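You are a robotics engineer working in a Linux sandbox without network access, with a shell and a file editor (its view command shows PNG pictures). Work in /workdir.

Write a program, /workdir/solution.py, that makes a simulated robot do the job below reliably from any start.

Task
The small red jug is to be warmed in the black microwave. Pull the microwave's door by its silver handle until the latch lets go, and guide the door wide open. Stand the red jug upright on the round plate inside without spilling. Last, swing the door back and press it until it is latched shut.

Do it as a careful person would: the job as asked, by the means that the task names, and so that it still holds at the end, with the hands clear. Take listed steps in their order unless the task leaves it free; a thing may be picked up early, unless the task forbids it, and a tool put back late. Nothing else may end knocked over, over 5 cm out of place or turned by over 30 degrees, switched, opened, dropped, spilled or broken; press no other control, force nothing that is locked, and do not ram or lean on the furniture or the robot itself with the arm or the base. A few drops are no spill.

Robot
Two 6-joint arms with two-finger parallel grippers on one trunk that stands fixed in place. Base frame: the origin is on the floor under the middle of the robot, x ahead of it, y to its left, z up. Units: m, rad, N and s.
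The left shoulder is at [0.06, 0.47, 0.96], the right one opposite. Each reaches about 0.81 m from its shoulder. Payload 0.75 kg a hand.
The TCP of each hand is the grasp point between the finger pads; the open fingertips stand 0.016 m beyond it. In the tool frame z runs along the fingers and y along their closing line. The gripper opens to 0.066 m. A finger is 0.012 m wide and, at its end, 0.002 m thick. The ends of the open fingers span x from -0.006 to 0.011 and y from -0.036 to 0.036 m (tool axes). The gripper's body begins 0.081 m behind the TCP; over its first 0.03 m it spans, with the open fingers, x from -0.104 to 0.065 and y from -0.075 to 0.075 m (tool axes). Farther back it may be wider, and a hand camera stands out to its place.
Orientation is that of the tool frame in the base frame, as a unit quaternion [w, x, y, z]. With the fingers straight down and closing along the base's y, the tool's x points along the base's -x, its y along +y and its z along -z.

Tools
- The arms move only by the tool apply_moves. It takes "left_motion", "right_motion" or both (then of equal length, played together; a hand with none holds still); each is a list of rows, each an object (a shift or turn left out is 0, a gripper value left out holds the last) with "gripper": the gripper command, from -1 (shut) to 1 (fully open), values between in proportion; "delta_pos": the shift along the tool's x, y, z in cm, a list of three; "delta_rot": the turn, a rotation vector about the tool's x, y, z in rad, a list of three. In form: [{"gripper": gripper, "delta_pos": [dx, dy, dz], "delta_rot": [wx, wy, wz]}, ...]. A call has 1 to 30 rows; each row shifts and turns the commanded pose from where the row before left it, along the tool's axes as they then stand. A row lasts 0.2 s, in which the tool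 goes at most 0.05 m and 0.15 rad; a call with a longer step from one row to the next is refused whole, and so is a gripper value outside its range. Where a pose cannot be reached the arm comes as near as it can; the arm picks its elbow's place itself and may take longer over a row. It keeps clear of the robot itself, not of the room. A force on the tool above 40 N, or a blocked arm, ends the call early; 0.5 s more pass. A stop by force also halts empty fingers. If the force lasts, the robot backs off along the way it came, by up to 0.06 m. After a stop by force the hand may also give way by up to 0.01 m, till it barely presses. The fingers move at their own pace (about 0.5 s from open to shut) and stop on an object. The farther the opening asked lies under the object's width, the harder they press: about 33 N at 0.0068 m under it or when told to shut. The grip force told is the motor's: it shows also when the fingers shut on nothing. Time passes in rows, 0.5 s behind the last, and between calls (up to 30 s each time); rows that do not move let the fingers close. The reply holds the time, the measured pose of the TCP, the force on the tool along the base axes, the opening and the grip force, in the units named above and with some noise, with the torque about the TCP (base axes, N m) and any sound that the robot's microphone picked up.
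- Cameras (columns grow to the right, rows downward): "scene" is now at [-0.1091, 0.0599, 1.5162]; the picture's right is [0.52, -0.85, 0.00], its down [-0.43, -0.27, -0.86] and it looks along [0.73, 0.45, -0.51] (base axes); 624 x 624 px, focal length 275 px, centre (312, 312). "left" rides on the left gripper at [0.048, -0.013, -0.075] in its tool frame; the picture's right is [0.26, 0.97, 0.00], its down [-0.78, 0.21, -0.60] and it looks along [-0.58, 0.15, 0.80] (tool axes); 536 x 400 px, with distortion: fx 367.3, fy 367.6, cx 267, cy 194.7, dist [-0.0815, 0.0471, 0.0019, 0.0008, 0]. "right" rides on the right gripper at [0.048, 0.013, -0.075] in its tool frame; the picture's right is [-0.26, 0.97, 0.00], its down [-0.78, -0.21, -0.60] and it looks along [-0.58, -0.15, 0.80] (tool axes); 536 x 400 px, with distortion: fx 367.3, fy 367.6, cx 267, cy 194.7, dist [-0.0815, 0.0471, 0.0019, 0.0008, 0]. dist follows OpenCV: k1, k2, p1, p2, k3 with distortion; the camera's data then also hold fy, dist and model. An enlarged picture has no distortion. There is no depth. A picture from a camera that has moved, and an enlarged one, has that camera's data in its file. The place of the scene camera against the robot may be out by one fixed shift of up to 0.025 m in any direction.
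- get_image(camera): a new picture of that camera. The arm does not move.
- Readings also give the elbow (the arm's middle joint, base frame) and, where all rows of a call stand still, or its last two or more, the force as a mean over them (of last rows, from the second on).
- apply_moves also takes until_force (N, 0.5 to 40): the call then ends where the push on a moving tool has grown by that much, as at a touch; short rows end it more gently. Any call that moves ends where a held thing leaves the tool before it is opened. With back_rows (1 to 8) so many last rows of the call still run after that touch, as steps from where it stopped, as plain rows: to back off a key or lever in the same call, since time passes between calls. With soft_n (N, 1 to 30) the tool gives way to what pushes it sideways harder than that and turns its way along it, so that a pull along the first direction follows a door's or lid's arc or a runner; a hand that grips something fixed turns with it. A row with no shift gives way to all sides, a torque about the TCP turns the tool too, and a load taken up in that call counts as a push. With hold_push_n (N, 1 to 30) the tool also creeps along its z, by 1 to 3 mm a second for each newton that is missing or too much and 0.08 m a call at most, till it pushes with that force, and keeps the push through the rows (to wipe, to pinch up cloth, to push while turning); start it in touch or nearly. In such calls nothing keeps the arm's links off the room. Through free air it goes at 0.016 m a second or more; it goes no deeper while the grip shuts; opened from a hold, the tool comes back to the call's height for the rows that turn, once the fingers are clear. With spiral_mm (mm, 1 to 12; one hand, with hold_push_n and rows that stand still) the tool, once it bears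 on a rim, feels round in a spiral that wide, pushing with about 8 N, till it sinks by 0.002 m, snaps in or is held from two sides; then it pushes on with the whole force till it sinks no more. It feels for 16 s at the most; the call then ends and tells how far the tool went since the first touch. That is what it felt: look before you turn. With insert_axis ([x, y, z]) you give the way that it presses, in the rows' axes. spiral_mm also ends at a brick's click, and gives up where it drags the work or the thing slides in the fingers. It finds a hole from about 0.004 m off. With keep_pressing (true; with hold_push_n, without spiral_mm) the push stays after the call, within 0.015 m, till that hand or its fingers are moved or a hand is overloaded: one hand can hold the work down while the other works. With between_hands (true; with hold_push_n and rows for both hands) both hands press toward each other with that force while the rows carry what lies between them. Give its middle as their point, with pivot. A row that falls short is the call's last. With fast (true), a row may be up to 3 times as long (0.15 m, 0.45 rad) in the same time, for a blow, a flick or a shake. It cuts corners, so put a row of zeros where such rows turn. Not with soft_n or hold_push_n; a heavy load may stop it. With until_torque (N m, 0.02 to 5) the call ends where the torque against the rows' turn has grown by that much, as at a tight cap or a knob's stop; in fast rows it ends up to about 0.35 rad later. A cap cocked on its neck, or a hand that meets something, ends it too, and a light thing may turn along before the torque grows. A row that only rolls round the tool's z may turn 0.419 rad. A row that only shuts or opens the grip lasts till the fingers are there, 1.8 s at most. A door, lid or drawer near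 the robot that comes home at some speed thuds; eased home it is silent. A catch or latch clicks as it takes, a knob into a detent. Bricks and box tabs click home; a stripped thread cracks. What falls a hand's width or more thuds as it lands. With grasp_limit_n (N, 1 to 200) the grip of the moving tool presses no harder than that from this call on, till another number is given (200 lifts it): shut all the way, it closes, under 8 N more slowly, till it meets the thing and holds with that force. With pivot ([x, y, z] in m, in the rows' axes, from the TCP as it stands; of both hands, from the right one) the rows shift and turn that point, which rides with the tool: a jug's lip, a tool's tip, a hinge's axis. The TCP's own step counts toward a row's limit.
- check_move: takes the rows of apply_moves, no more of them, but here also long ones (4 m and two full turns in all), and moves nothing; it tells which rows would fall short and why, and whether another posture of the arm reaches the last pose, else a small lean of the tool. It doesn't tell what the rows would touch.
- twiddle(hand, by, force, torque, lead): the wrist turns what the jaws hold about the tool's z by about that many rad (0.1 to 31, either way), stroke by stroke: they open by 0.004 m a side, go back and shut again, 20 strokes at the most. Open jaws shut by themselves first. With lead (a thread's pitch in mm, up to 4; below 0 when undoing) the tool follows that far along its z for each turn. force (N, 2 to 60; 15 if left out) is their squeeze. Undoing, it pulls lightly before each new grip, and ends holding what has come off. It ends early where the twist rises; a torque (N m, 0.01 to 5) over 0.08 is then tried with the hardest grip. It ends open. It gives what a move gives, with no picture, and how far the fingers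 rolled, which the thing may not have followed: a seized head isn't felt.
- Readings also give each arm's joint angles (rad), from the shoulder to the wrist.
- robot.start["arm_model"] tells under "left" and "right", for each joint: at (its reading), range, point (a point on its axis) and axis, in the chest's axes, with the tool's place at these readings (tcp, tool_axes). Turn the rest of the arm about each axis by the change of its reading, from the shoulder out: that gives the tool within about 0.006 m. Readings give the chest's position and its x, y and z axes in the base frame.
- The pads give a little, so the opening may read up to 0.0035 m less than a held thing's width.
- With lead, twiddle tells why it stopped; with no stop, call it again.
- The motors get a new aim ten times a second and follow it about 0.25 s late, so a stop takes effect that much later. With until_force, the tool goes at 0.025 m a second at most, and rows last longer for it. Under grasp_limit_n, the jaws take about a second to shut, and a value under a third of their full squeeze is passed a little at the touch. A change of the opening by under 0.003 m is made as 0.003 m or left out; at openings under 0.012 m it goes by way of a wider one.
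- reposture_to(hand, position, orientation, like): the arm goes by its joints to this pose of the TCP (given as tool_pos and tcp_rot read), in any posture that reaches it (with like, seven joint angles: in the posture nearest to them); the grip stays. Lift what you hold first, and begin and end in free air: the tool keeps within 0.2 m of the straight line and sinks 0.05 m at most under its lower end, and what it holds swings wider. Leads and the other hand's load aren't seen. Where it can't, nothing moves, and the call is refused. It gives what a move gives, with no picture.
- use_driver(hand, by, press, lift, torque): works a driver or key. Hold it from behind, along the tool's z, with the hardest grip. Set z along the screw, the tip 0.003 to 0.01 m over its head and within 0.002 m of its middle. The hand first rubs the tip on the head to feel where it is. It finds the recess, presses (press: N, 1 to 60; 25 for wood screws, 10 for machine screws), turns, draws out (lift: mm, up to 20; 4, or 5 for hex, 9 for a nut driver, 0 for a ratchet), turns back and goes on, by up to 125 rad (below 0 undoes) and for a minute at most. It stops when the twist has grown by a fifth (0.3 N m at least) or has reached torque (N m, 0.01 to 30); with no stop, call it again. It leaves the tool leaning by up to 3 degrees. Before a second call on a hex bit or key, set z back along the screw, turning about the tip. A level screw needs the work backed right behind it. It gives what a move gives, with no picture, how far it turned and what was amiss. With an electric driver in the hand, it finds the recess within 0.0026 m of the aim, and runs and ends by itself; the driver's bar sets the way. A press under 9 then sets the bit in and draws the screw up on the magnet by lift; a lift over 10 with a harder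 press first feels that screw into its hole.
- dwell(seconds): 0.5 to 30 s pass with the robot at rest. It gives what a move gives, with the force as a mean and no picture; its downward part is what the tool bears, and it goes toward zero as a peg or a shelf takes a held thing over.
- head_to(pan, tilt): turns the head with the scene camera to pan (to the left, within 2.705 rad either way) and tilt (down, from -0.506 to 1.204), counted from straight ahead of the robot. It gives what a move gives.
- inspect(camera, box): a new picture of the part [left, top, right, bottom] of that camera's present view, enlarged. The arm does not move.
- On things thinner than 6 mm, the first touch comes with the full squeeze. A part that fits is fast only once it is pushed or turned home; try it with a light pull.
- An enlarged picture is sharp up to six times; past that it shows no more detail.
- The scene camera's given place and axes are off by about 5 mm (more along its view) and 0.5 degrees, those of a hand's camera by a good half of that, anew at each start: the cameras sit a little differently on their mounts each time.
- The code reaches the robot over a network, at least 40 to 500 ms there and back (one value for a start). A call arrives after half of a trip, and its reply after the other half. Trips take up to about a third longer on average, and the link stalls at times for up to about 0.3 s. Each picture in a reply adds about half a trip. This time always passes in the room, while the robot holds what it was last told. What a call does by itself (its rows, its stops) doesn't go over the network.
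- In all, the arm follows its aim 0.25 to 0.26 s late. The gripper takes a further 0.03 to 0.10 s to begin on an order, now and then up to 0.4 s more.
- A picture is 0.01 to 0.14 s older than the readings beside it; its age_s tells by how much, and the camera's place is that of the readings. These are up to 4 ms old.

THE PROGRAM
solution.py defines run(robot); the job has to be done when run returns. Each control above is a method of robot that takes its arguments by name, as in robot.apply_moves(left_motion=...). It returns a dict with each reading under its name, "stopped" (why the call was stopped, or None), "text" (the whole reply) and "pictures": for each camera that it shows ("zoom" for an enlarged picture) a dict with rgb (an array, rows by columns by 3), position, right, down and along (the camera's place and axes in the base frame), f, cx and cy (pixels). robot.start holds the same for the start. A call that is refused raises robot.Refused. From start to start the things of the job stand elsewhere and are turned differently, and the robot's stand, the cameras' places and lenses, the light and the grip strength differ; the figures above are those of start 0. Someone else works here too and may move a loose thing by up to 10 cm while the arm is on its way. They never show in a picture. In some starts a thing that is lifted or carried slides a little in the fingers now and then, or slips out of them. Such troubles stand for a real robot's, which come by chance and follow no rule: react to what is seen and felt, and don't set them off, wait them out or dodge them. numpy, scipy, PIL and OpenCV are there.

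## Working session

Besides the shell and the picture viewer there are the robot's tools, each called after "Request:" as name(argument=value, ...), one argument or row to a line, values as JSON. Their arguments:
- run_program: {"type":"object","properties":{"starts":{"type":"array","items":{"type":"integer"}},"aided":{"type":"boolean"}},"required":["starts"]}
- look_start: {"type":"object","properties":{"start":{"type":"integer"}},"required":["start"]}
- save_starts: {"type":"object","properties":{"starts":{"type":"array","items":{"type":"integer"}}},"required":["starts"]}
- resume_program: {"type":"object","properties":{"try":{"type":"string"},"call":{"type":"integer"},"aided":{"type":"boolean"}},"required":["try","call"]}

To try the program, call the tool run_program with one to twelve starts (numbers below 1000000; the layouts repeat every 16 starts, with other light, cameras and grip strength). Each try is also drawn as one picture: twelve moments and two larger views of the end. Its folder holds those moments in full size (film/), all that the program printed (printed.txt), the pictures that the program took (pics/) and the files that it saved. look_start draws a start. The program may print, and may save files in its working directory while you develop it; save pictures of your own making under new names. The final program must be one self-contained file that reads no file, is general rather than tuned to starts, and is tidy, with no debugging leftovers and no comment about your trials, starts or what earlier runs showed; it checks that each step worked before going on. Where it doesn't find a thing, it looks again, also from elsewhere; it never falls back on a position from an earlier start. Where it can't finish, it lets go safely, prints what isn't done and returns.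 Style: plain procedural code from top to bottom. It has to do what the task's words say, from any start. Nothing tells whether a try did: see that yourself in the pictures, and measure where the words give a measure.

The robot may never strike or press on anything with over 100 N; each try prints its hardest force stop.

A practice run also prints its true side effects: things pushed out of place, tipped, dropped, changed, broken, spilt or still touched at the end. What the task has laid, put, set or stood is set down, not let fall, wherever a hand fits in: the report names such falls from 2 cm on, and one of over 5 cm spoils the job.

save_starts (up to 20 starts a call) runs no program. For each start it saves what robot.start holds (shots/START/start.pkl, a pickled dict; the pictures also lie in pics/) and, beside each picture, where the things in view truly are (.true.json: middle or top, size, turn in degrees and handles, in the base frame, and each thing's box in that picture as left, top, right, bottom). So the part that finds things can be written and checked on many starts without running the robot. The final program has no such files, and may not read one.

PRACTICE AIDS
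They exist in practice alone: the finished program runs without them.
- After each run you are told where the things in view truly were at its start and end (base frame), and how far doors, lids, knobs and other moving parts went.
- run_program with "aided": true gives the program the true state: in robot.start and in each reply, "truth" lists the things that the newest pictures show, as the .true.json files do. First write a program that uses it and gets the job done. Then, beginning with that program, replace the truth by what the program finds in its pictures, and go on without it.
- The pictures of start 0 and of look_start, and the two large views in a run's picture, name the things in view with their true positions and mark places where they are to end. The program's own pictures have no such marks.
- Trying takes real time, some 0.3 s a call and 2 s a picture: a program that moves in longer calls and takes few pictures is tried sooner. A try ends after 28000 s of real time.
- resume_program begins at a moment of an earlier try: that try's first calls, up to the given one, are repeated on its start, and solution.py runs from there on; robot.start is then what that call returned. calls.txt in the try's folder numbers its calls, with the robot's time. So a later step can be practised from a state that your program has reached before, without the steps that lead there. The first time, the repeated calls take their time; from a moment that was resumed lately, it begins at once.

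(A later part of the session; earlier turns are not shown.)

View /workdir/m.png

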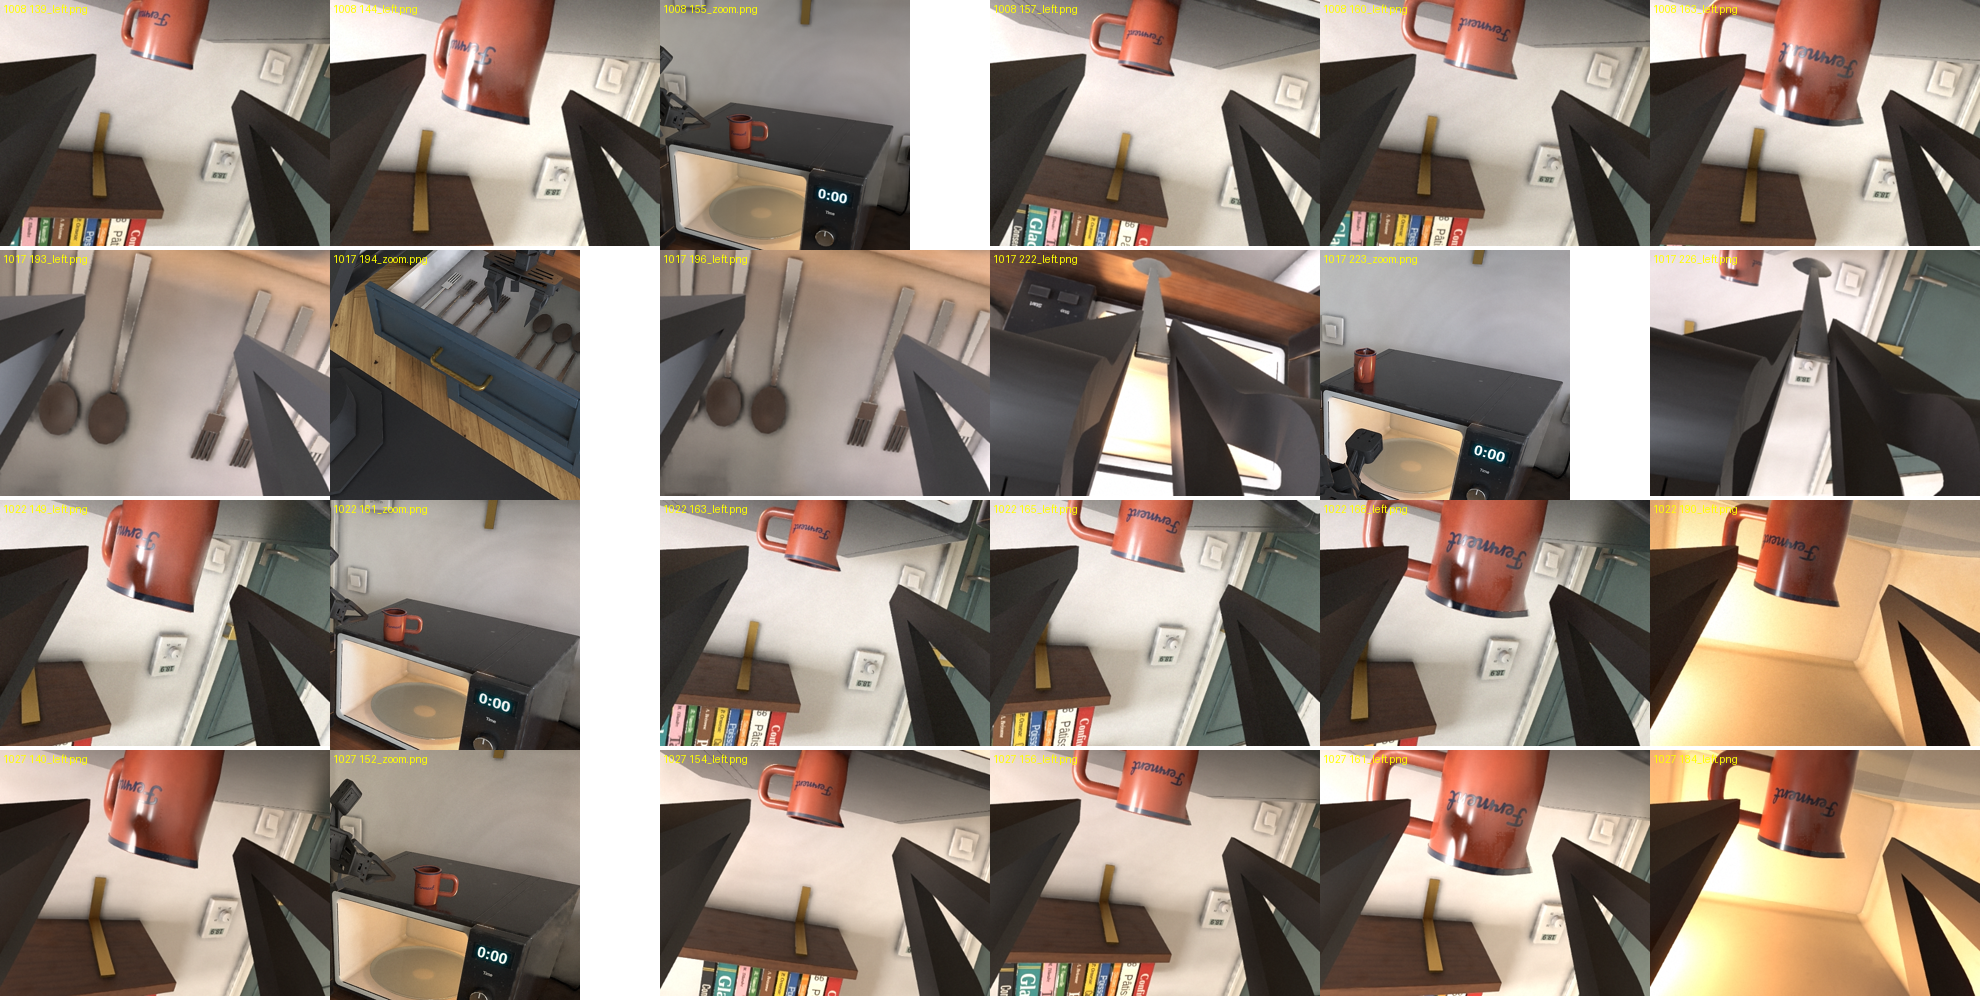

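```bash
cd /workdir; sed -n 520,1010p solution.py
```

```text
    length = np.linalg.norm(stencil, axis=2).sum()
    stencil, found = cv2.GaussianBlur(stencil, (0, 0), 1.0), []
    for turn in turns:
        steps = 0.0005 * about('z', -turn)[:2, :2] @ [across, down]
        picture, inside = flat_view(cam, centre, *steps, half + 2 * np.array(leeway))
        score, at = peak(cv2.matchTemplate(edge_directions(picture) * inside[..., None], stencil, cv2.TM_CCORR))
        found.append((score / length, centre + at @ steps, turn))
    return max(found, key=lambda fit: fit[0])


# ---------------------------------------------------------------- where the oven and the hand truly are

MARKS = {'clock': np.array([0, -0.4297, 1.1091]), 'time': np.array([0, -0.4312, 1.0684]),
         'keys': np.array([0, -0.4308, 0.9302]), 'logo': np.array([0, -0.1794, 0.8972])}
# Places of the TCP with yaw, pitch and roll in degrees, from which the hand's camera sees the lettering.
VIEWS = [(-0.23, -0.43, 1.02, 5, 35, 0), (-0.28, -0.36, 1.04, -10, 45, 0), (-0.16, -0.18, 1.08, -50, 60, 0),
         (-0.14, -0.54, 0.97, 40, 30, 0), (-0.2, -0.54, 1.21, 15, 25, -80), (-0.16, -0.35, 1.04, -30, 45, 0),
         (-0.14, -0.44, 1.1, 5, 60, 0), (-0.14, -0.35, 0.93, -40, 10, 0), (-0.2, -0.34, 1.13, 5, 70, 40),
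         (-0.24, -0.16, 1.04, 10, 15, 80), (-0.23, -0.44, 0.98, 35, 30, 40), (-0.12, -0.44, 1.06, 45, 30, 40),
         (-0.23, -0.33, 0.93, -45, 25, -40)]
# How far off the six joints, the shoulder's place and the camera's mount are likely to be.
LIKELY = np.r_[np.radians([3, 0.4, 0.5, 2, 1.5, 1.5]), 0.015, 0.015, 0.002, [0.004] * 3, [0.005] * 3]


def lettering(name):
    """The look of a mark on the oven's front, a pixel to the millimetre."""
    half_w, half_h = {'clock': (36, 15), 'time': (18, 10), 'keys': (38, 9), 'logo': (40, 11)}[name]
    x, y = np.meshgrid(np.arange(-half_w, half_w + 1.0), np.arange(-half_h, half_h + 1.0))

    def bar(at, w, h):
        return np.clip(w + 0.5 - abs(x - at), 0, 1) * np.clip(h + 0.5 - abs(y), 0, 1)

    zeros = sum((np.hypot((x - at) / 7.5, y / 11) < 1) * (np.hypot((x - at) / 3, y / 7.5) > 1) for at in (-22, 7, 23))
    ink = {'clock': zeros + bar(-7.5, 2, 8) * (abs(y) > 2), 'time': bar(0, 9.5, 3),
           'keys': bar(-22, 6.5, 2) + bar(22, 9, 2.5), 'logo': bar(0, 32, 4)}[name]
    return cv2.GaussianBlur(ink.astype(np.float32), (0, 0), 1.2)


def find_mark(cam, name, leeway):
    """The pixel at which a mark shows, or None. In a wide search it may also show larger or smaller."""
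    ink, fits = lettering(name), []
    half = np.array(ink.shape[::-1]) // 2
    for step in np.linspace(0.00086, 0.00114, 5) if leeway > 50 else [0.001]:
        picture, _ = flat_view(cam, MARKS[name], -step * Y, -step * Z, half + leeway)
        white = cv2.GaussianBlur(picture.min(2).astype(np.float32), (0, 0), 1.2)
        grain = np.random.default_rng(0).normal(0, 2, white.shape).astype(np.float32)
        score, at = peak(cv2.matchTemplate(white + grain, ink, cv2.TM_CCOEFF_NORMED))
        fits.append((score, MARKS[name] - step * np.array([0, *at])))
    score, place = max(fits, key=lambda fit: fit[0])
    whole = flat_view(cam, place, -0.001 * Y, -0.001 * Z, half - 3)[1].all()
    return project(cam, place) if whole and score > (0.85 if name == 'logo' else 0.75) else None


def mark_misses(cam, seen):
    places = np.array([MARKS[name] for name in seen])
    grain = np.hypot(0.0005 * cam['f'] / np.linalg.norm(places - cam['position'], axis=1), 0.4)
    return ((project(cam, places) - list(seen.values())) / grain[:, None]).ravel()


def find_marks(cam, likely):
    """The marks that a picture shows, the camera's place as they tell it, and how badly they agree."""
    fitted, seen, cost = cam, {}, np.inf
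    for name, leeway in (('clock', 70), ('time', 7), ('keys', 25), ('logo', 35), *((name, 4) for name in MARKS)):
        seen[name] = find_mark(fitted, name, leeway)
        if seen[name] is None:
            del seen[name]
        if 'clock' not in seen:
            return {}, cam, np.inf
        fit = least_squares(lambda x: np.r_[mark_misses(nudged(cam, x * likely), seen), x], np.zeros(6))
        fitted, cost = nudged(cam, fit.x * likely), fit.cost
    return seen, fitted, cost


def spot_oven(scene):
    """The shift and turn from the scene camera's given frame to the oven's, found by its lit clock."""
    red, green, blue = cv2.split(scene['rgb'].astype(np.float32))
    dark_round = cv2.blur((scene['rgb'].max(2) < 110).astype(np.float32), (31, 31))
    glow = cv2.GaussianBlur(np.maximum(np.minimum(green, blue) - red, 0) * (blue > 150), (0, 0), 4) * dark_round ** 2
    for _ in range(3):
        pixel = cv2.minMaxLoc(glow)[3]
        cv2.circle(glow, pixel, 30, 0, -1)
        clock = point_at(scene, pixel, MARKS['clock'][2])
        zoom, fits = scene_zoom(scene, clock - 0.08 * Z, 125), []
        for yaw in np.arctan2(clock[1], clock[0]) + np.arange(-50, 51, 10) * DEG:
            cam = carried(zoom, MARKS['clock'] - about('z', -yaw) @ clock, about('z', -yaw))
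            seen, fitted, cost = find_marks(cam, np.array([0.1, 0.1, 0.012, 0.008, 0.008, 0.15]))
            if len(seen) >= 3 and 'logo' in seen and cost < 25:
                fits.append((cost - 25 * len(seen), frame_between(zoom, fitted)))
        if fits:
            return min(fits, key=lambda fit: fit[0])[1]
    return None


def take_arm(hand):
    job.hand = hand
    job.read_shoulder = np.array([0.06, 0.47 if hand == 'left' else -0.47, 0.96])
    job.shoulder, job.offsets, job.trim = job.read_shoulder, np.zeros(6), np.zeros((2, 6))
    job.lens = job.mount = relative({**job.robot.start['pictures'][hand], 'rgb': None}, read_pose(job.robot.start))
    start_afresh()


def find_oven():
    """Fold both arms out of the view, find the oven and take the arm that is nearer to it."""
    for hand, waist in (('left', 1.2), ('right', -1.2)):
        take_arm(hand)
        folded = np.array([waist, -0.4, 1.3, 0, 1.9, 0])
        follow(joint_ramp(job.q, np.r_[job.q[0], folded[1:]], folded), 0.04, 0.066)
    pan, tilt = job.reply['head pan, tilt']
    for turn, nod in ((0, 0), (0.25, 0.1), (-0.25, 0.1), (0.9, 0), (-0.9, 0)):
        job.robot.head_to(pan=pan + turn, tilt=tilt + nod)
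        scene = job.robot.get_image(camera='scene')['pictures']['scene']
        job.scene_frame = spot_oven(scene)
        if job.scene_frame is not None:
            break
    require(job.scene_frame is not None, "the microwave wasn't found")
    shift, turn = job.scene_frame
    job.scene = carried(scene, shift, turn)
    take_arm('left' if (MARKS['logo'] - shift) @ turn[:, 1] > 0 else 'right')
    job.offsets[0] = np.arctan2(turn[1, 0], turn[0, 0])
    job.base_axes = about('z', job.offsets[0])
    job.shoulder = np.r_[(turn @ job.read_shoulder + shift)[:2], job.read_shoulder[2]]
    job.q += job.offsets


def find_fingertips(cam):
    """Pairs of the open fingers' tips, in the tool's axes, and the pixels at which they show."""
    cam, tips = {**job.mount, 'rgb': cam['rgb']}, []
    for side in (-1, 1):
        tip = np.array([0.0025, 0.033 * side, FINGERTIP])
        slant = abs(tip[1] - cam['position'][1]) / 0.065
        score, place, _ = find_outline(cam, np.array([[11, -2], [0.5, -5], [0, 5], [9 * slant, 14]]),
                                       tip, side * Y, -X, (10, 10))
        if score > 0.6:
            tips.append((tip, project(cam, place)))
    return tips


def calibrate():
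    """Fit the errors of the joints and of the hand's camera to its views of the fingers and the oven."""
    first, views, tips, errors = np.r_[job.offsets, job.shoulder, np.zeros(6)], [], [], np.zeros(15)

    def misses(errors):
        offsets, shoulder, change = np.split(first + errors * LIKELY, [6, 9])
        lens = nudged(job.mount, change)
        return np.concatenate([mark_misses(carried(lens, *pose_of(q + offsets, shoulder)), seen) for q, seen in views]
                              + [(project(lens, tip) - pixel) / 1.2 for tip, pixel in tips] + [errors])

    for *place, yaw, pitch, roll in VIEWS:
        pose = np.array(place), facing(yaw * DEG, pitch * DEG, roll * DEG)
        q = solve(pose)
        if len(views) == 6 or q is None or abs(q[4]) < 0.35 or abs(q[3]) > 1.25 or clearance(q) < 0.04:
            continue
        follow(route(q), 0.04)
        cam = hand_picture()
        seen, _, cost = find_marks(cam, np.array([0.015] * 3 + [0.04] * 3))
        if len(seen) < 2 or cost > 15:
            continue
        views.append((cam['q'], seen))
        errors = adopt(first, least_squares(misses, errors).x)
    require(len(views) >= 3, "the hand's camera didn't see the microwave's front")
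    for yaw, pitch in ((0, 20), (-20, 15), (20, 25)):
        yaw = bearing([0.3, -0.3]) + yaw * DEG
        place = job.shoulder + 0.45 * heading(yaw) + 0.36 * Z
        travel((place, facing(yaw, pitch * DEG)))
        cam = hand_picture()
        tips += find_fingertips(cam)
        if len({tip[1] for tip, _ in tips}) == 2:
            break
    fit = least_squares(misses, errors, loss='soft_l1', f_scale=2)
    adopt(first, fit.x)
    require(len(tips) >= 2 and fit.cost < 100, "the pictures of the hand's camera don't agree")


def adopt(first, errors):
    offsets, job.shoulder, change = np.split(first + errors * LIKELY, [6, 9])
    job.q, job.offsets, job.lens = job.q + offsets - job.offsets, offsets, nudged(job.mount, change)
    return errors


# ---------------------------------------------------------------- the door

HANDLE, HANDLE_WIDTH = np.array([-0.038, -0.347, 1.04]), (0.007, 0.02)
WINDOW_CORNER = np.array([0.028, -0.322, 1.109])


def handle_pose(angle, swing=None):
    """The hand on the handle, with the door open by that angle.

    A swing is the door's widest angle, the hand's pitch, its first and last slant to the door (it rolls
    round the bar in between) and how much lower than usual it grips.
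    """
    wide, pitch, first, last, lower = swing or job.swing
    return about('z', -angle) @ HANDLE - lower * Z, facing(first + (last - first) * angle / wide - angle, pitch)


def door_arc(start, end):
    return [handle_pose(angle) for angle in np.linspace(start, end, int(abs(end - start) / (3 * DEG)) + 2)]


def swing_is_free(swing):
    q = solve(backed(handle_pose(0, swing), 0.05))
    for angle in np.linspace(0, swing[0], 13):
        path = None if q is None else joint_path(q, [handle_pose(angle, swing)])
        if path is None or abs(path[-1][4]) < 0.3 or clearance(path[-1], 0.012, DOOR[:1], angle) < 0.003:
            return False
        q = path[-1]
    return joint_path(q, [backed(handle_pose(swing[0], swing), 0.05)]) is not None


def plan_swing():
    slants = sorted(((first, last) for first in range(-30, 41, 10) for last in range(first, 101, 10)),
                    key=lambda pair: abs(pair[0] - 20) + abs(pair[1] - 40))
    for wide in (92, 89, 86, 83, 80):
        for pitch, lower in ((45, 0.0), (45, 0.04), (60, 0.0), (30, 0.0)):
            for first, last in slants:
                swing = *np.radians([wide, pitch, first, last]), lower
                if swing_is_free(swing):
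                    return swing
    require(False, "the arm can't follow the door")


def door_has_moved():
    """Whether the scene camera sees the open door's bright window at another angle; if so, that angle is taken."""
    if job.door < 45 * DEG:
        return False
    cam, scores = oven_zoom(about('z', -job.door) @ WINDOW_CORNER - 0.05 * Z, 110), []
    angles = job.door + np.arange(-15, 15.1, 0.5) * DEG
    for turn in (about('z', -angle) for angle in angles):
        light = np.log(flat_view(cam, turn @ WINDOW_CORNER, 0.002 * turn[:, 1], -0.002 * Z, (60, 60))[0].mean(2) + 10)
        side = light[64:, 61:64].mean(1) - light[64:, 57:60].mean(1)
        top = light[62:66, 64:].mean(0) - light[55:59, 64:].mean(0)
        scores.append(np.clip(np.r_[side, top], -0.5, 0.5).mean())
    seen = np.average(angles, weights=np.maximum(np.array(scores) - max(scores) + 0.05, 0.0))
    if max(scores) < 0.38 or abs(seen - job.door) < 1.5 * DEG:
        return False
    job.door = seen
    return True


def take_handle():
    travel(backed(handle_pose(job.door), 0.05), 0.045)
    if door_has_moved():
        travel(backed(handle_pose(job.door), 0.05))
    pose = handle_pose(job.door)
    caught = settle(0.003) and reach(pose, pace=0.012) and shut_on(*HANDLE_WIDTH)
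    return caught


def leave_handle():
    if holds(*HANDLE_WIDTH):
        job.door = max(door_angle(), 0.0)
    glide(backed(let_go(0.035), 0.055), pace=0.012)


def door_angle():
    place = true_pose()[0]
    return wrap(np.arctan2(HANDLE[1], HANDLE[0]) - np.arctan2(place[1], place[0]))


def open_door():
    """Pull the handle till the latch lets go, more briskly where it is stiff, and guide the door open."""
    job.swing = plan_swing()
    require(plate_is_reachable(job.swing[0]), 'the open door would stand between the arm and the plate')
    for pace in (0.005, 0.01, 0.015, 0.015):
        if take_handle():
            if job.door < 3 * DEG:
                glide(*door_arc(job.door, 10 * DEG), pace=pace)
            if holds(*HANDLE_WIDTH) and door_angle() > 3 * DEG:
                glide(*door_arc(max(door_angle(), 10 * DEG), job.swing[0]), pace=0.018)
        leave_handle()
        if job.door > job.swing[0] - 5 * DEG:
            door_has_moved()
            return
    require(False, "the door didn't open")


def shut_door():
    """Swing the door back and press it till its latch clicks, with a run-up where it is stiff."""
    for pace, depths in ((0.004, np.arange(0, 0.03, 0.004)), (0.01, [0.02]), (0.015, [0.03])):
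        job.heard = ''
        if take_handle():
            glide(*door_arc(job.door, 7 * DEG), pace=0.018)
            for depth in depths:
                arc = door_arc(7 * DEG, 0) if depth == depths[0] else []
                free = glide(*arc, moved(handle_pose(0), depth * X), pace=pace)
                if 'click' in job.heard or not free:
                    break
        leave_handle()
        if 'click' in job.heard and job.door < 2 * DEG:
            return
    require(False, "the door didn't latch")


# ---------------------------------------------------------------- seeing the jug

JUG_RADIUS, JUG_HEIGHT = 0.026, 0.065
# The middle line of its handle: how far out from the jug's axis, and how high.
JUG_HANDLE = np.array([[0.025, 0.056], [0.049, 0.056], [0.057, 0.052], [0.06, 0.044], [0.06, 0.032],
                       [0.057, 0.024], [0.049, 0.0205], [0.025, 0.0205]])


def jug_edges(from_above):
    """Points of the red body's outline with outward normals, along a view, across it and up."""
    edges = [[0, side * np.interp(z, [0, 0.025], [0.0235, JUG_RADIUS]), z, 0, side, 0]
             for side in (-1, 1) for z in np.linspace(0.004, 0.05, 12)]
    for angle in np.linspace(-1, 1, 7):
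        edges.append([*(-0.0235 * heading(angle)), 0, 0, -1])
        edges.append([*(-JUG_RADIUS * heading(angle) + 0.062 * Z), 0, 0, 1])
        if from_above:
            edges.append([*(JUG_RADIUS * heading(angle) + JUG_HEIGHT * Z), 0, 0, 1])
    return np.hsplit(np.array(edges), 2)


def redness(picture):
    red, green, _ = cv2.split(picture.astype(np.float32))
    return np.clip((red - green) / (red + green + 40) / 0.25, 0, 1)


def view_axes(cam, feet):
    ray = (feet - cam['position']) * [1, 1, 0]
    far = np.linalg.norm(ray, axis=-1, keepdims=True)
    across = np.cross(Z, ray / far) / np.sqrt(1 - np.minimum(JUG_RADIUS / far, 0.8) ** 2)
    return np.stack([ray / far, across, np.broadcast_to(Z, ray.shape)], -2)


def fit_jug(cam, guess, leeway):
    """The middle of the jug's foot, within the leeway of the guess and at its height; None if it isn't there."""
    points, normals = jug_edges(cam['position'][2] - guess[2] > 0.2)
    colour = cam['rgb'].astype(np.float32) / 255
    # Its mirror image in the oven's top is as red as the jug, but darker.
    layers = np.dstack([redness(cam['rgb']) * np.clip(0.4 + 3 * (colour[..., 0] - colour[..., 1]), 0, 1), colour])
    scale = cam['f'] / np.linalg.norm(guess - cam['position'])
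    for step in (0.004, 0.002, 0.0006)[leeway < 0.02:]:
        shifts = np.mgrid[-3 * leeway:3 * leeway:2 * step, -leeway:leeway:step, 0:1].reshape(3, -1).T
        feet = guess + shifts[np.hypot(*shifts.T[:2]) < max(leeway, 0.025)] @ view_axes(cam, guess)
        smooth = cv2.GaussianBlur(layers, (0, 0), max(0.6 * step * scale, 0.8))
        pixels = np.array([project(cam, feet[:, None] + (points + side * step * normals) @ view_axes(cam, feet)) - 0.5
                           for side in (-1, 1)], np.float32)
        inner, outer = (cv2.remap(smooth, spots, None, cv2.INTER_LINEAR) for spots in pixels)
        shown = np.all((pixels > 0) & (pixels < np.array(smooth.shape[1::-1]) - 1), axis=(0, 3))
        weight = shown / np.maximum(shown.sum(1, keepdims=True), len(points) / 2)
        score = ((inner - outer)[..., 0] * weight).sum(1)
        if step == 0.002 and score.max() < 0.2:
            return None
        if step < 0.004:
            score = 0.3 * score + (np.sqrt(np.linalg.norm((inner - outer)[..., 1:], axis=2)) * weight).sum(1)
        guess, leeway = feet[score.argmax()], 3 * step
    return guess


def body_points(foot, margin):
    return np.array([foot + (JUG_RADIUS + margin) * heading(angle) + z * Z
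                     for angle in np.arange(24) * 15 * DEG for z in (0, 0.062 + 3 * margin)])


def handle_scores(cam, foot, yaws):
    """For each yaw, how much red beside the body the handle would explain."""
    along, across, _ = view_axes(cam, foot)
    middle, far = foot + 0.035 * Z, (foot - cam['position']) @ along
    picture, inside = flat_view(cam, middle, 0.0005 * across, -0.0005 * Z, (160, 110))

    def drawn(points):
        rays = points - cam['position']
        flat = cam['position'] + rays * far / (rays @ along)[:, None] - middle
        return np.rint(np.c_[flat @ across, -flat[:, 2]] / 0.0005 + [160, 110]).astype(np.int32)

    gain = (redness(picture) - 0.45) * inside
    cv2.fillConvexPoly(gain, cv2.convexHull(drawn(body_points(foot, 0.0015))), 0)
    scores = []
    for yaw in yaws:
        line = drawn(foot + JUG_HANDLE @ [heading(yaw), Z])
        thickness = int(19 * far / (far + 0.05 * heading(yaw) @ along))
        scores.append(gain[cv2.polylines(np.zeros(gain.shape, np.uint8), [line], False, 1, thickness) > 0].sum())
    return np.array(scores) / 1000


def jug_likeness(foot, yaw):
    """How well, from 0 to 1, the red in the hand's picture covers a jug that stands there."""
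    cam, handle = hand_picture(), foot + JUG_HANDLE @ [heading(yaw), Z]
    scale = cam['f'] / ((handle.mean(0) - cam['position']) @ cam['along'])
    shape = np.zeros(cam['rgb'].shape[:2], np.uint8)
    cv2.fillConvexPoly(shape, cv2.convexHull(project(cam, body_points(foot, 0.0)).astype(np.int32)), 1)
    cv2.polylines(shape, [project(cam, handle).astype(np.int32)], False, 1, int(0.0095 * scale))
    red = (redness(cam['rgb']) > 0.5) & (cv2.distanceTransform(1 - shape, cv2.DIST_L2, 3) < 0.025 * scale)
    return (red & shape).sum() / max((red | shape).sum(), 1)


def in_sight(foot):
    """Whether the arm keeps out of the scene camera's view of a jug that stands there."""
    centres, radii = balls(job.q, 0.066)
    ray, offsets = foot + 0.03 * Z - job.scene['position'], centres - job.scene['position']
    share = offsets @ ray / (ray @ ray)
    return np.all(np.linalg.norm(offsets - np.outer(share, ray), axis=1) > radii + 0.045 * share)


def find_jug():
    """The scene camera's picture of the oven's top, and the foot of the jug on it."""
    middle = np.array([0.17, -0.26, OVEN_TOP])
    half = int(0.32 * job.scene['f'] / np.linalg.norm(middle - job.scene['position']))
    outward = 1 if job.hand == 'left' else -1
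    for aside in (0.0, 0.3, 0.7, -0.7):
        if aside:
            travel(in_plane(job.shoulder + 0.3 * heading(bearing(middle) + outward * aside) + 0.32 * Z, 24 * DEG))
        cam = oven_zoom(middle + 0.03 * Z, half)
        foot = fit_jug(cam, middle, 0.27)
        if foot is not None and in_sight(foot):
            job.jug_box = [foot - [0.07, 0.07, 0.0], foot + [0.07, 0.07, JUG_HEIGHT]]
            return cam, foot
    require(False, "the jug wasn't found")


def jug_ahead(foot, leeway):
    """The hand's picture, and the foot set right to the side by it; None if the jug isn't within the leeway."""
    cam = hand_picture()
    seen, (along, across, _) = fit_jug(cam, foot, leeway), view_axes(cam, foot)
    far = (foot - cam['position']) @ along
    if seen is None or abs((seen - foot) @ across) > leeway or abs((seen - foot) @ along) > leeway + 0.06 * far:
        return cam, None
    return cam, foot + (seen - foot) @ across * across


def look_at_jug():
    """The jug's foot and the yaw of its handle, as both cameras see them. A hidden handle is sought from aside."""
    yaws = np.arange(0, 360, 3) * DEG
    for _ in range(4):
        scene, foot = find_jug()
        back = max(0.15, distance(foot) - 0.6)
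        travel(in_plane(foot - back * heading(bearing(foot)) + 0.09 * Z, 28 * DEG), 0.066)
        cam, seen = jug_ahead(foot, 0.012)
        if seen is None:
            continue
        scores = handle_scores(scene, foot, yaws) + handle_scores(cam, seen, yaws)
        yaw = bearing(foot) + (-30 if job.hand == 'left' else 30) * DEG
        aslant = foot - (back + 0.04) * heading(yaw) + 0.1 * Z, facing(yaw, 28 * DEG)
        if scores.max() < 1.5 and distance(foot) < 0.74 and solve(aslant) is not None:
            travel(aslant)
            cam, again = jug_ahead(seen, 0.012)
            scores += handle_scores(cam, seen if again is None else again, yaws)
        return seen, yaws[scores.argmax()]
    require(False, "the jug wasn't seen by both cameras")


# ---------------------------------------------------------------- carrying the jug

# How high on the jug to grip, the pitch, and the angles of its handle to the fingers that this allows.
GRASPS = ((0.04, 21, ((0, 105), (157, 180))), (0.047, 15, ((0, 45), (157, 180))))
# It is carried with one finger through its handle and the other under its spout, both this far past its axis.
HOOK_HEIGHT, HOOK_PITCH, HOOK_DEPTH = 0.04, 21 * DEG, 0.008
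JUG_WIDTH = 0.04, 0.058


def lifted(pose):
    return moved(backed(pose, 0.008), 0.01 * Z)


def raised(pose):
    """The pose at the height for carrying, drawn back only as far as the arm's reach asks for."""
    top = moved(pose, 0.03 * Z)
    while span(top) > 0.595:
        top = moved(top, -0.002 * heading(bearing(top[0])))
    return top


def can_grasp(pose):
    q = solve(lifted(pose))
    path = None if q is None else joint_path(q, [pose, backed(pose, 0.1)])
    if path is None or any(clearance(q, jug=False) < 0.0 for q in path[::4]):
        return False
    return abs(q[3]) < 0.1 or min(q[4] for q in path) > 0.25


def hook_pose(foot, yaw):
    return backed((foot + HOOK_HEIGHT * Z, facing(yaw, HOOK_PITCH)), -HOOK_DEPTH)


def plan_hook(foot, yaw):
    """The hand's pose with a finger through the handle; None if the arm can't take it."""
    side = np.copysign(1, wrap(yaw - bearing(foot)))
    for angle in (85, 80, 90, 76, 94):
        pose = hook_pose(foot, yaw - side * angle * DEG)
        if abs(wrap(yaw - side * angle * DEG - bearing(foot))) < 42 * DEG and span(pose) < 0.595 and can_grasp(pose):
            return pose
    return None


def plan_turn(foot, yaw):
    """A grasp on the jug's body, and the pose that leaves it near the oven's edge with its handle to the side."""
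    goal = foot - max(foot[0] - 0.072, 0.0) / np.cos(bearing(foot)) * heading(bearing(foot))
    goal[1] = np.clip(goal[1], -0.42, -0.08)
    found, turns = [], np.arange(-42, 43, 3)
    for height, pitch, spans in GRASPS:
```

```bash
cd /workdir; sed -n 1010,1504p solution.py
```

```text
    for height, pitch, spans in GRASPS:
        starts, ends = ([(turn, (at + height * Z, facing(bearing(at) + turn * DEG, pitch * DEG))) for turn in turns]
                        for at in (foot, goal))
        ends = [(turn, pose) for turn, pose in ends if span(pose) < 0.595 and can_grasp(pose)]
        for turn, pose in starts:
            angle = wrap(yaw - bearing(foot) - turn * DEG) / DEG
            if any(low <= abs(angle) <= high for low, high in spans) and can_grasp(pose):
                hindrance = np.interp(abs(angle), [20, 45, 105, 157, 175], [0, 10, 40, 25, 10]) + 21 - pitch
                for last, end in ends:
                    left_over = abs(abs(wrap((angle + last) * DEG)) / DEG - 85)
                    found.append((hindrance + 0.01 * (turn ** 2 + last ** 2) + 0.03 * left_over ** 2, pose, end))
    return min(found, key=lambda plan: plan[0])[1:] if found else None


def grip_jug(foot, yaw, pose, likeness):
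    """Grip the jug. False, with the hand open and clear, if it has moved or wasn't caught."""
    travel(backed(pose, 0.11), 0.066)
    settle(0.003)
    if jug_likeness(foot, yaw) < likeness:
        return False
    reach(backed(pose, 0.05), pace=0.015)
    if jug_likeness(foot, yaw) > likeness and glide(pose, pace=0.008):
        settle()
        hold([foot + 0.055 * Z, foot + 0.045 * heading(yaw) + 0.055 * Z], [0.03, 0.022])
        if shut_on(*JUG_WIDTH):
            return True
    leave_jug()
    return False


def leave_jug():
    glide(backed(let_go(0.066), 0.11), pace=0.01)


def turn_jug(pose, end):
    """Shift and turn the gripped jug just above the oven's top, and let go of it."""
    if carry([moved(lifted(pose), -0.004 * Z), moved(end, 0.006 * Z)], 0.01):
        touch_down(end, 0.003)
    leave_jug()


def ways_in():
    """Spots on the plate, the nearest to its middle first, each with the hand's way there from the oven's mouth."""
    middle, low = PLATE - 0.025 * heading(bearing(PLATE)), PLATE[2] + HOOK_HEIGHT + 0.014
    for shift in sorted(np.mgrid[-0.04:0.001:0.02, -0.06:0.061:0.02, 0:1].reshape(3, -1).T, key=np.linalg.norm):
        end = np.r_[(middle + shift)[:2], low]
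        for side in PLATE[1] + np.array([0, 0.03, -0.03, 0.06, -0.06]):
            mouth = np.array([-0.075, side, low])
            line = plane_line([mouth, end - 0.115 * heading(bearing(end)), end], HOOK_PITCH)
            yield middle + shift, [moved(pose, np.interp(pose[0][0], [-0.075, 0.035, 0.07], [0.02, 0.008, 0]) * Z)
                                   for pose in [in_plane(mouth, HOOK_PITCH), *line]]


def plate_is_reachable(angle):
    """Whether the arm gets to the plate past a door that is open so far."""
    return any(all(q is not None and clearance(q, 0.052, DOOR, angle) > 0.005 for q in map(solve, way))
               for _, way in ways_in())


def plan_carry(pose):
    """A spot on the plate, the way to the oven's mouth and the way in; None if there is no free way."""
    start = raised(pose)[0]
    drawn = start - 0.06 * heading(bearing(start))
    for spot, ((mouth, _), *way_in) in ways_in():
        to_mouth = [lifted(pose), raised(pose), in_plane(drawn, HOOK_PITCH)]
        to_mouth += plane_line([drawn, np.r_[mouth[:2], start[2]], mouth], HOOK_PITCH)
        path = joint_path(job.q, to_mouth + way_in)
        if path is not None and all(clearance(q, 0.052, jug=False) > 0.009 for q in path[:16:-3]):
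            return spot, to_mouth, way_in
    return None


def stand_jug(spot, way_back):
    """Set the held jug down at the spot on the plate, leave the oven and see on the way that the jug stands."""
    touch_down(in_plane(spot + HOOK_HEIGHT * Z, HOOK_PITCH), 0.012)
    rest = let_go(0.066)
    way_out = [pose for pose in way_back if distance(pose[0]) < distance(spot) - 0.074]
    glide(backed(rest, 0.035), way_out[0], pace=0.012)
    foot = np.r_[backed(rest, HOOK_DEPTH)[0][:2], PLATE[2]]
    seen = any(jug_ahead(foot, leeway)[1] is not None for leeway in (0.018, 0.05))
    carry(way_out, 0.02)
    require(seen, "the jug isn't seen standing on the plate")


def put_jug_in(pose):
    """Carry the gripped jug to the plate and stand it there. False if it had to go back to the pose, or was lost."""
    plan = plan_carry(pose)
    if plan is None:
        leave_jug()
    require(plan, 'the arm has no free way to the plate')
    spot, to_mouth, way_in = plan
    if carry(to_mouth[:2], 0.006) and carry(to_mouth[1:], 0.018) and holds(*JUG_WIDTH):
        job.jug_box = NOWHERE
        settle(0.003)
        if carry(way_in, 0.012) and holds(*JUG_WIDTH):
            stand_jug(spot, way_in[::-1] + to_mouth[-1:])
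            return True
    if holds(*JUG_WIDTH):
        carry(way_in[::-1] + to_mouth[::-1], 0.012)
        touch_down(pose, 0.009)
    leave_jug()
    return False


# ---------------------------------------------------------------- the cutlery drawer

SHUT_PULL, DRAWER_FRONT, DRAWER_OUT = np.array([-0.084, -0.233, 0.744]), -0.05, 0.24


def find_pull():
    """The middle of the brass pull of the drawer under the oven."""
    guess = SHUT_PULL - job.drawer * X
    bar = np.pad(np.full((15, 121), 1 / (15 * 121), np.float32), 10)
    for aside in (0.0, -0.8, 0.25):
        if aside:
            travel(in_plane(job.shoulder + 0.35 * heading(bearing(guess) + aside) + 0.35 * Z, 20 * DEG))
        picture, _ = flat_view(oven_zoom(guess, 70), guess, -0.001 * Y, -0.001 * X, (130, 90))
        red, _, blue = cv2.split(picture.astype(np.float32))
        brass = np.clip(4 * (red - blue) / (red + blue + 20), 0, 1)
        score, at = peak(cv2.matchTemplate(brass, bar, cv2.TM_CCOEFF))
        if score > 0.3:
            return guess - 0.001 * np.array([at[1], at[0], 0])
    require(False, "the drawer's pull wasn't found")


def pull_pose(pull, out):
    """The hand on the pull, one finger behind it; it stands steeper the nearer the drawer comes."""
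    place, axes = in_plane(np.r_[SHUT_PULL[0] - out, pull[1:]], (40 + 175 * out) * DEG)
    closing = np.cross(axes[:, 2], Y)
    closing /= -np.sign(closing @ axes[:, 0]) * np.linalg.norm(closing)
    return place, np.c_[np.cross(closing, axes[:, 2]), closing, axes[:, 2]]


def slide_drawer(hand_at, goal):
    """Take the hand along the drawer's run in short legs, yielding up or down; where it sticks, at another pace."""
    lead, sink = 0.0, 0.003
    for out in np.linspace(job.drawer, goal, int(abs(goal - job.drawer) / 0.035) + 2)[1:]:
        pose = moved(hand_at(out), [-lead, 0, -sink])
        if not any(glide(pose, pace=pace) for pace in (0.01, 0.004, 0.02, 0.02, 0.02)):
            return False
        lead = np.clip(lead + true_pose()[0][0] - hand_at(out)[0][0], -0.02, 0.035)
        sink = np.clip(sink - job.reply[job.hand + '_ft_force'][2] / 10000, -0.002, 0.009)
    return True


def open_drawer():
    """Take the drawer by its pull and ease it out."""
    for attempt in range(5):
        pull = find_pull()
        job.drawer = SHUT_PULL[0] - pull[0]
        if job.drawer > DRAWER_OUT - 0.008:
            return
        require(attempt < 4, "the drawer didn't open")
        pose = pull_pose(pull, job.drawer)
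        travel(backed(pose, 0.14), 0.034)
        if reach(backed(pose, 0.03)) and reach(pose, pace=0.008) and shut_on(0.004, 0.016):
            slide_drawer(lambda out: pull_pose(pull, out), DRAWER_OUT)
            job.drawer = SHUT_PULL[0] - true_pose()[0][0]
        glide(backed(let_go(0.03), 0.14), pace=0.015)


def shut_drawer():
    """Push the drawer home with the shut fingers, till its catch clicks."""
    def pushing(out):
        return backed(in_plane(np.array([DRAWER_FRONT - out, SHUT_PULL[1], 0.79]), (35 + 170 * out) * DEG), FINGERTIP)

    for pace in (0.005, 0.012, 0.02):
        job.heard, job.drawer = '', SHUT_PULL[0] - find_pull()[0]
        if job.drawer < 0.002:
            return
        travel(backed(pushing(job.drawer + 0.025), 0.12), 0.0)
        reach(pushing(job.drawer + 0.025))
        if slide_drawer(pushing, min(job.drawer, 0.01)):
            for out in np.arange(0.0, -0.031, -pace):
                free = glide(pushing(out), pace=pace)
                if 'click' in job.heard or not free:
                    break
        job.drawer = max(pushing(0)[0][0] - true_pose()[0][0], 0.0)
        glide(pushing(job.drawer + 0.02), backed(pushing(job.drawer + 0.02), 0.12))
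        if 'click' in job.heard:
            return
    require(SHUT_PULL[0] - find_pull()[0] < 0.002, "the drawer didn't click shut")


# ---------------------------------------------------------------- a spoon from the drawer

SPOON_LENGTH, SPOON_WIDTH, DRAWER_FLOOR = 0.194, (0.0035, 0.016), 0.695
# Its outline from above, in mm from its middle. A lying spoon is given by the place of its handle's end and its yaw.
SPOON = np.array([[-97, 6.5], *[[66 - 31 * np.cos(a), 19.5 * np.sin(a)] for a in np.linspace(0.13, 6.15, 19)],
                  [-97, -6.5], [-97, 6.5]])
STEM = np.array([[40, 3.3], [-50, 6.5], [-50, -6.5], [40, -3.3]])
SPOON_GRIP = 0.074
# A spoon may lean over the edge of the drawer's front, or be propped high or low against its inside. For each,
# the fingertips' x, z and pitch from where it is pinched to where it is laid down.
RESCUES = (((-0.046, 0.826, 130), (-0.028, 0.844, 128), (0.0, 0.845, 112), (0.03, 0.82, 95), (0.05, 0.785, 80),
            (0.052, 0.745, 82), (0.055, DRAWER_FLOOR, 85)),
           ((0.055, 0.724, 90), (0.075, 0.735, 82), (0.097, 0.725, 71), (0.097, DRAWER_FLOOR, 71)),
           ((0.055, 0.7, 88), (0.07, 0.71, 80), (0.085, DRAWER_FLOOR, 71)))


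def lane_pose(x, z, pitch):
    """The hand in line with the spoon's own place, by its fingertips; x goes along with the drawer."""
    tips = np.array([x - job.drawer, job.spoon_home[0][1], z])
    yaw = bearing(tips) if abs(bearing(tips)) < 5 * DEG else 0.0
    return backed((tips, facing(yaw, pitch * DEG)), FINGERTIP)


def spoon_pose(x, z, rise, length, pitch):
    """The fingertips on a spoon that rises from its bowl's tip at x and z, that length from the tip."""
    return lane_pose(x - length * np.cos(rise * DEG), z + length * np.sin(rise * DEG), pitch)


def find_spoon(guess):
    """Look for a spoon near the guess with the hand's camera, from one place after another; None if there is none."""
    end, yaw = guess
    along, across = heading(yaw), heading(yaw + np.pi / 2)
    for height, aside in ((0.13, 0.0), (0.11, 0.03), (0.11, -0.03)):
        place = end + 0.08 * along + aside * across - height * facing(yaw, 73 * DEG)[:, 2] + 0.03 * Z
        travel((place, facing(yaw, 108 * DEG)), 0.066)
        cam = hand_picture()
        centre = end + (SPOON_LENGTH / 2 + 0.005) * along + 0.003 * Z
        score, middle, turn = find_outline(cam, SPOON, centre, along, across, (31, 30), np.arange(-15, 15.1, 1.5) * DEG)
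        found = middle - SPOON_LENGTH / 2 * heading(yaw + turn) - 0.003 * Z, yaw + turn
        if score > 0.34:
            return found
    return None


def lying_pose(spoon, grip_at):
    """The hand on a lying spoon, from above and that far from its end."""
    return backed((spoon[0] + grip_at * heading(spoon[1]), facing(spoon[1], 71 * DEG)), FINGERTIP)


def leaning_way(grip_at):
    """The hand's poses that take the spoon from the drawer's floor to lean on its front."""
    return [spoon_pose(x, z, rise, SPOON_LENGTH - grip_at, 71 + rise) for x, z, rise in
            ((0.179, 0.726, 9), (0.15, 0.732, 29), (0.101, 0.739, 44), (0.053, 0.719, 57), (0.047, 0.69, 59))]


def lay_flat(way, pose):
    """Carry the spoon, held from above, along the way to the pose on the drawer's floor, and let go of it."""
    if carry(way + [moved(pose, 0.008 * Z)], 0.012):
        touch_down(pose, 0.006)
    glide(moved(let_go(0.026), 0.17 * Z))


def lean_spoon(spoon):
    """Lean the lying spoon on the drawer's front. False if it was missed or lost, or had to be laid straight first."""
    grip_at = np.clip(SPOON_GRIP, *(np.array([0.073, 0.09]) - job.drawer - spoon[0][0]))
    pose = lying_pose(spoon, grip_at)
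    travel(moved(pose, 0.17 * Z), 0.026)
    reach(moved(pose, 0.03 * Z), moved(pose, 0.012 * Z))
    touch_down(pose, 0.006)
    if shut_on(*SPOON_WIDTH) and abs(grip_at - SPOON_GRIP) > 0.004:
        lay_flat([moved(pose, 0.008 * Z)], lying_pose(job.spoon_home, grip_at))
        return False
    if holds(*SPOON_WIDTH) and carry(leaning_way(grip_at), 0.012):
        settle()
    leaning = holds(*SPOON_WIDTH)
    glide(moved(let_go(0.03), 0.05 * Z), lane_pose(0.0, 0.9, 110))
    return leaning


def take_spoon_end():
    """Take the leaning spoon by the end of its handle, in line with the fingers, and lift it out.

    A narrow grip has caught only the rounded tip, so it is tried higher up and the widest one is kept.
    """
    glide(lane_pose(-0.006, 0.912, 90), lane_pose(-0.016, 0.867, 53), opening=0.034)
    settle(0.003)
    widths = {}
    for height in (0.842, 0.846, 0.85, None):
        reach(lane_pose(-0.046, height or max(widths, key=widths.get), 53), pace=0.008)
        if shut_on(0.0117 if height else SPOON_WIDTH[0], SPOON_WIDTH[1]):
            hold([backed(true_pose(), -far)[0] for far in (0.05, 0.09, 0.13, 0.16)], [0.01, 0.012, 0.02, 0.025])
            break
        widths[height] = job.reply[job.hand + '_width']
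        grip(0.034)
    carry([lane_pose(-0.036, 0.89, 53), lane_pose(0.004, 1.04, 50)], 0.015)
    return holds(*SPOON_WIDTH)


def spoon_droop():
    """Hold the spoon up before the sideboard and see by what angle it droops; None if it hangs or is gone."""
    travel(lane_pose(0.004, 1.04, 50))
    cam, droops = {**job.lens, 'rgb': hand_picture()['rgb']}, np.arange(-4, 21, 2) * DEG
    scores = np.array([find_outline(cam, STEM, 0.005 * Z + 0.032 * along, along, Y, (12, 6), np.arange(-4, 5) * DEG)[0]
                       for along in (about('y', droop)[:, 2] for droop in droops)])
    droop = np.average(droops, weights=np.maximum(scores - scores.max() + 0.05, 0.0)) - 2 * DEG
    return droop if holds(*SPOON_WIDTH) and scores.max() > 0.57 else None


def lay_spoon():
    """Stand the held spoon on its bowl in its own place and lower its handle, even if it hangs from the fingers."""
    def leaning(rise):
        x = np.interp(rise, [10, 30, 72, 85], [0.2, 0.165, 0.162, 0.145])
        z = DRAWER_FLOOR + np.interp(rise, [45, 65], [0.002, 0.01])
        pitch = np.interp(rise, [0, 10, 20, 56, 85], [100, 99, 90, 54, 83])
        return backed(spoon_pose(x, z, rise, 0.183, pitch), -0.011)

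    travel(moved(leaning(85), 0.19 * Z))
    if carry([moved(leaning(85), 0.02 * Z)], 0.015) and carry([leaning(rise) for rise in range(85, 4, -5)], 0.01):
        touch_down(leaning(2), 0.006)
    glide(moved(let_go(0.03), 0.03 * Z), lane_pose(0.03, 0.89, 95))


def tidy_spoon():
    """How the spoon lies in its own place; None if it is lost. If it leans on the drawer's front, it is laid down."""
    hold([], [])
    spoon = find_spoon(job.spoon_home)
    for rescue in RESCUES * 2:
        if spoon is not None:
            break
        pinch, *way, rest = (lane_pose(*stop) for stop in rescue)
        glide(lane_pose(0.0, 0.9, 110), moved(pinch, 0.05 * Z), opening=0.05)
        if reach(pinch, pace=0.008) and shut_on(*SPOON_WIDTH):
            lay_flat(way, rest)
            spoon = find_spoon(job.spoon_home)
        else:
            glide(moved(let_go(0.05), 0.05 * Z), lane_pose(0.0, 0.9, 110))
    if spoon is None:
        print("Not done: putting a spoon back (it isn't seen in its place in the drawer).")
        job.spoon_home = None
    return spoon


def fetch_spoon():
    """Take a spoon from the drawer so that it sticks out from the fingers: the same one again, unless it is lost."""
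    for _ in range(14):
        spoon = tidy_spoon() if job.spoon_home else None
        if spoon is None:
            open_drawer()
            job.spoon_home = spoon = find_spoon((np.array([-job.drawer, -0.27, DRAWER_FLOOR]), 0.0))
            require(spoon, 'no spoon was found')
        if lean_spoon(spoon) and take_spoon_end():
            return
    require(False, "the spoon couldn't be picked up")


# ---------------------------------------------------------------- drawing the jug within reach

# The spoon slants down from the fingers. How far beyond the TCP lie the crook between stem and bowl, and the tip.
CROOK, BOWL_TIP = 0.107, 0.167
WITHIN_REACH = 0.685
SAFE_TOP = np.array([0.075, -0.46]), np.array([0.33, -0.06])


def sweep_of(foot, side, short):
    """The jug's bearings and the distances it gains in a sweep to that side, as long as it stays well on the top.

    The sweep goes only sideways till a jug, of which the crook falls so far short, has slid into it.
    """
    arcs = np.arange(0.0, 0.4, 0.005)
    gains = np.maximum(arcs - 2.5 * short, 0.0) / 1.75
    angles = bearing(foot) + side * arcs / (distance(foot) - gains / 2)
    spots = job.shoulder[:2] + (distance(foot) - gains)[:, None] * np.c_[np.cos(angles), np.sin(angles)]
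    low, high = np.minimum(SAFE_TOP[0], spots[0] - 0.001), np.maximum(SAFE_TOP[1], spots[0] + 0.001)
    count = np.argmin(np.r_[np.all((low < spots) & (spots < high), axis=1), False])
    return angles[:count], gains[:count]


def plan_stroke(foot, yaws, droop):
    """Poses that slide the spoon in beside the jug, sweep it inward with the jug in its crook and draw it out.

    The jug's handle may lie at any of the yaws. A flatter hand reaches farther, and it keeps the bowl of a
    drooping spoon above the oven's top, so that it doesn't catch on the edge.
    """
    far, angle, strokes = distance(foot), bearing(foot), []
    pitch = np.clip(17 * DEG - droop, 9 * DEG, np.interp(far, [0.82, 0.85], [13, 9]) * DEG)
    height = max(0.066 - 0.001 * pitch / DEG, BOWL_TIP * np.sin(pitch + droop) + 0.005)
    wrist_height = OVEN_TOP + height + 0.002 + HAND * np.sin(pitch) - job.shoulder[2]
    longest = np.sqrt((LONGEST - 0.002) ** 2 - wrist_height ** 2) + HAND * np.cos(pitch) + CROOK
    first = min(far + 0.006, longest)

    def rake(towards, out, lift, slant=pitch):
        place = job.shoulder + (out - CROOK) * heading(towards)
        return in_plane(np.r_[place[:2], OVEN_TOP + height + lift], slant)

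    for side in (1, -1):
        handle = max(-side * 0.066 * np.sin(yaws - angle))
        # A handle that points to the robot on the spoon's side rolls the jug outward.
        rolled = max(-side * 0.022 * np.sin(yaws - angle) * (np.cos(yaws - angle) < 0.1))
        short = max(far + max(rolled, 0.0) + 0.006 - longest, 0.0)
        angles, gains = sweep_of(foot, side, short)
        count = np.sum(first - gains > 0.657)
        if count > 5 and short < 0.05:
            rank = short > 0.028, round(-gains[count - 1], 2), handle
            strokes.append((rank, side, handle, short, angles[:count], first - gains[:count]))
    require(strokes, 'the spoon has no room or reach to draw the jug nearer')
    _, side, handle, short, angles, outs = min(strokes)
    lane = angle - side * (max(handle, JUG_RADIUS) + 0.042) / far
    angles = angles - side * (0.03 + min(short, 0.015)) / far
    clear, last = angles[-1] - side * 0.06 / outs[-1], outs[-1]
    way_in = [rake(lane, first - 0.17, 0.07), rake(lane, first - 0.17, 0.04, 22 * DEG),
              rake(lane, first - 0.05, 0.01), rake(lane, first, 0.002)]
    way_back = [rake(clear, min(last + 0.015, first), 0.004), rake(clear, min(last - 0.01, 0.74), 0.11),
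                rake(clear, 0.56, 0.11)]
    return way_in, [rake(towards, out, 0.0) for towards, out in zip(angles, outs)], way_back


def rake_jug():
    """Draw the jug nearer, stroke by stroke, for as long as the spoon sits well in the hand."""
    for _ in range(5):
        droop = spoon_droop()
        if droop is None:
            return
        cam, foot = find_jug()
        if distance(foot) < WITHIN_REACH:
            return
        yaws = np.arange(0, 360, 6) * DEG
        scores = handle_scores(cam, foot, yaws)
        way_in, sweep, way_back = plan_stroke(foot, yaws[scores > scores.max() - 0.15], droop)
        travel(way_in[0])
        glide(way_in[1], pace=0.015)
        settle(0.003)
        if holds(*SPOON_WIDTH) and jug_ahead(foot, 0.012)[1] is not None and glide(*way_in[2:], pace=0.015):
            settle(0.002)
            swept = carry(sweep, 0.008)
            carry(way_back if swept else [moved(backed(pose_of(job.q), 0.05), 0.02 * Z), way_back[-1]], 0.015)
        else:
            carry(way_in[::-1], 0.015)


def bring_jug_nearer():
    """Borrow a spoon, draw the jug nearer with it and lay it back."""
    fetch_spoon()
    try:
        rake_jug()
    finally:
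        if holds(*SPOON_WIDTH):
            lay_spoon()
        hold([], [])


# ---------------------------------------------------------------- the job

def load_jug():
    """Bring the jug within reach, turn it so that it can be carried, and stand it on the plate."""
    for attempt in range(8):
        foot, yaw = look_at_jug()
        hook, likeness = plan_hook(foot, yaw), 0.65 - 0.02 * attempt
        turn = None if hook else plan_turn(foot, yaw)
        if hook:
            if grip_jug(foot, yaw, hook, likeness) and put_jug_in(hook):
                return
        elif turn:
            if grip_jug(foot, yaw, turn[0], likeness):
                turn_jug(*turn)
        else:
            bring_jug_nearer()
    require(False, "the jug couldn't be picked up")


def withdraw():
    travel(in_plane(job.shoulder + 0.25 * heading(bearing(HANDLE)) + 0.3 * Z, 30 * DEG))


def let_go_safely():
    """If the fingers still grip something: lower it till it rests, if it is loose; then open them and back away."""
    if job.reply[job.hand + '_grip_force'] < 10 or holds(-1.0, 0.004):
        return
    pose = true_pose()
    for depth in np.arange(0.005, 0.4, 0.005) if len(job.load) else []:
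        if not glide(moved(pose, -depth * Z), pace=0.005) or true_pose()[0][2] > pose[0][2] - depth + 0.01:
            break
    glide(backed(let_go(min(job.reply[job.hand + '_width'] + 0.025, 0.066)), 0.06), pace=0.012)


def done(what, step):
    """Do a step of the job. If it fails, tell what isn't done and let go of what the hand holds."""
    try:
        step()
    except (RuntimeError, job.robot.Refused) as trouble:
        print(f'Not done: {what} ({trouble}).')
        with suppress(RuntimeError, job.robot.Refused):
            let_go_safely()
        return False
    return True


def run(robot):
    job.robot, job.reply, job.heard = robot, robot.start, ''
    job.door, job.drawer, job.spoon_home, job.load = 0.0, 0.0, None, np.zeros((0, 4))
    job.jug_box = [[0.0, -0.489, OVEN_TOP], [0.36, 0.0, OVEN_TOP + JUG_HEIGHT]]
    if not done('the whole job', find_oven):
        return
    if done('the whole job', calibrate) and done('the whole job', open_door):
        loaded = done('standing the jug on the plate and latching the door', load_jug)
        if job.spoon_home:
            done('putting the spoon back', tidy_spoon)
        if job.drawer > 0.003:
            done('shutting the drawer', shut_drawer)
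        if loaded:
            done('latching the door', shut_door)
    done('drawing the hand back', withdraw)
```

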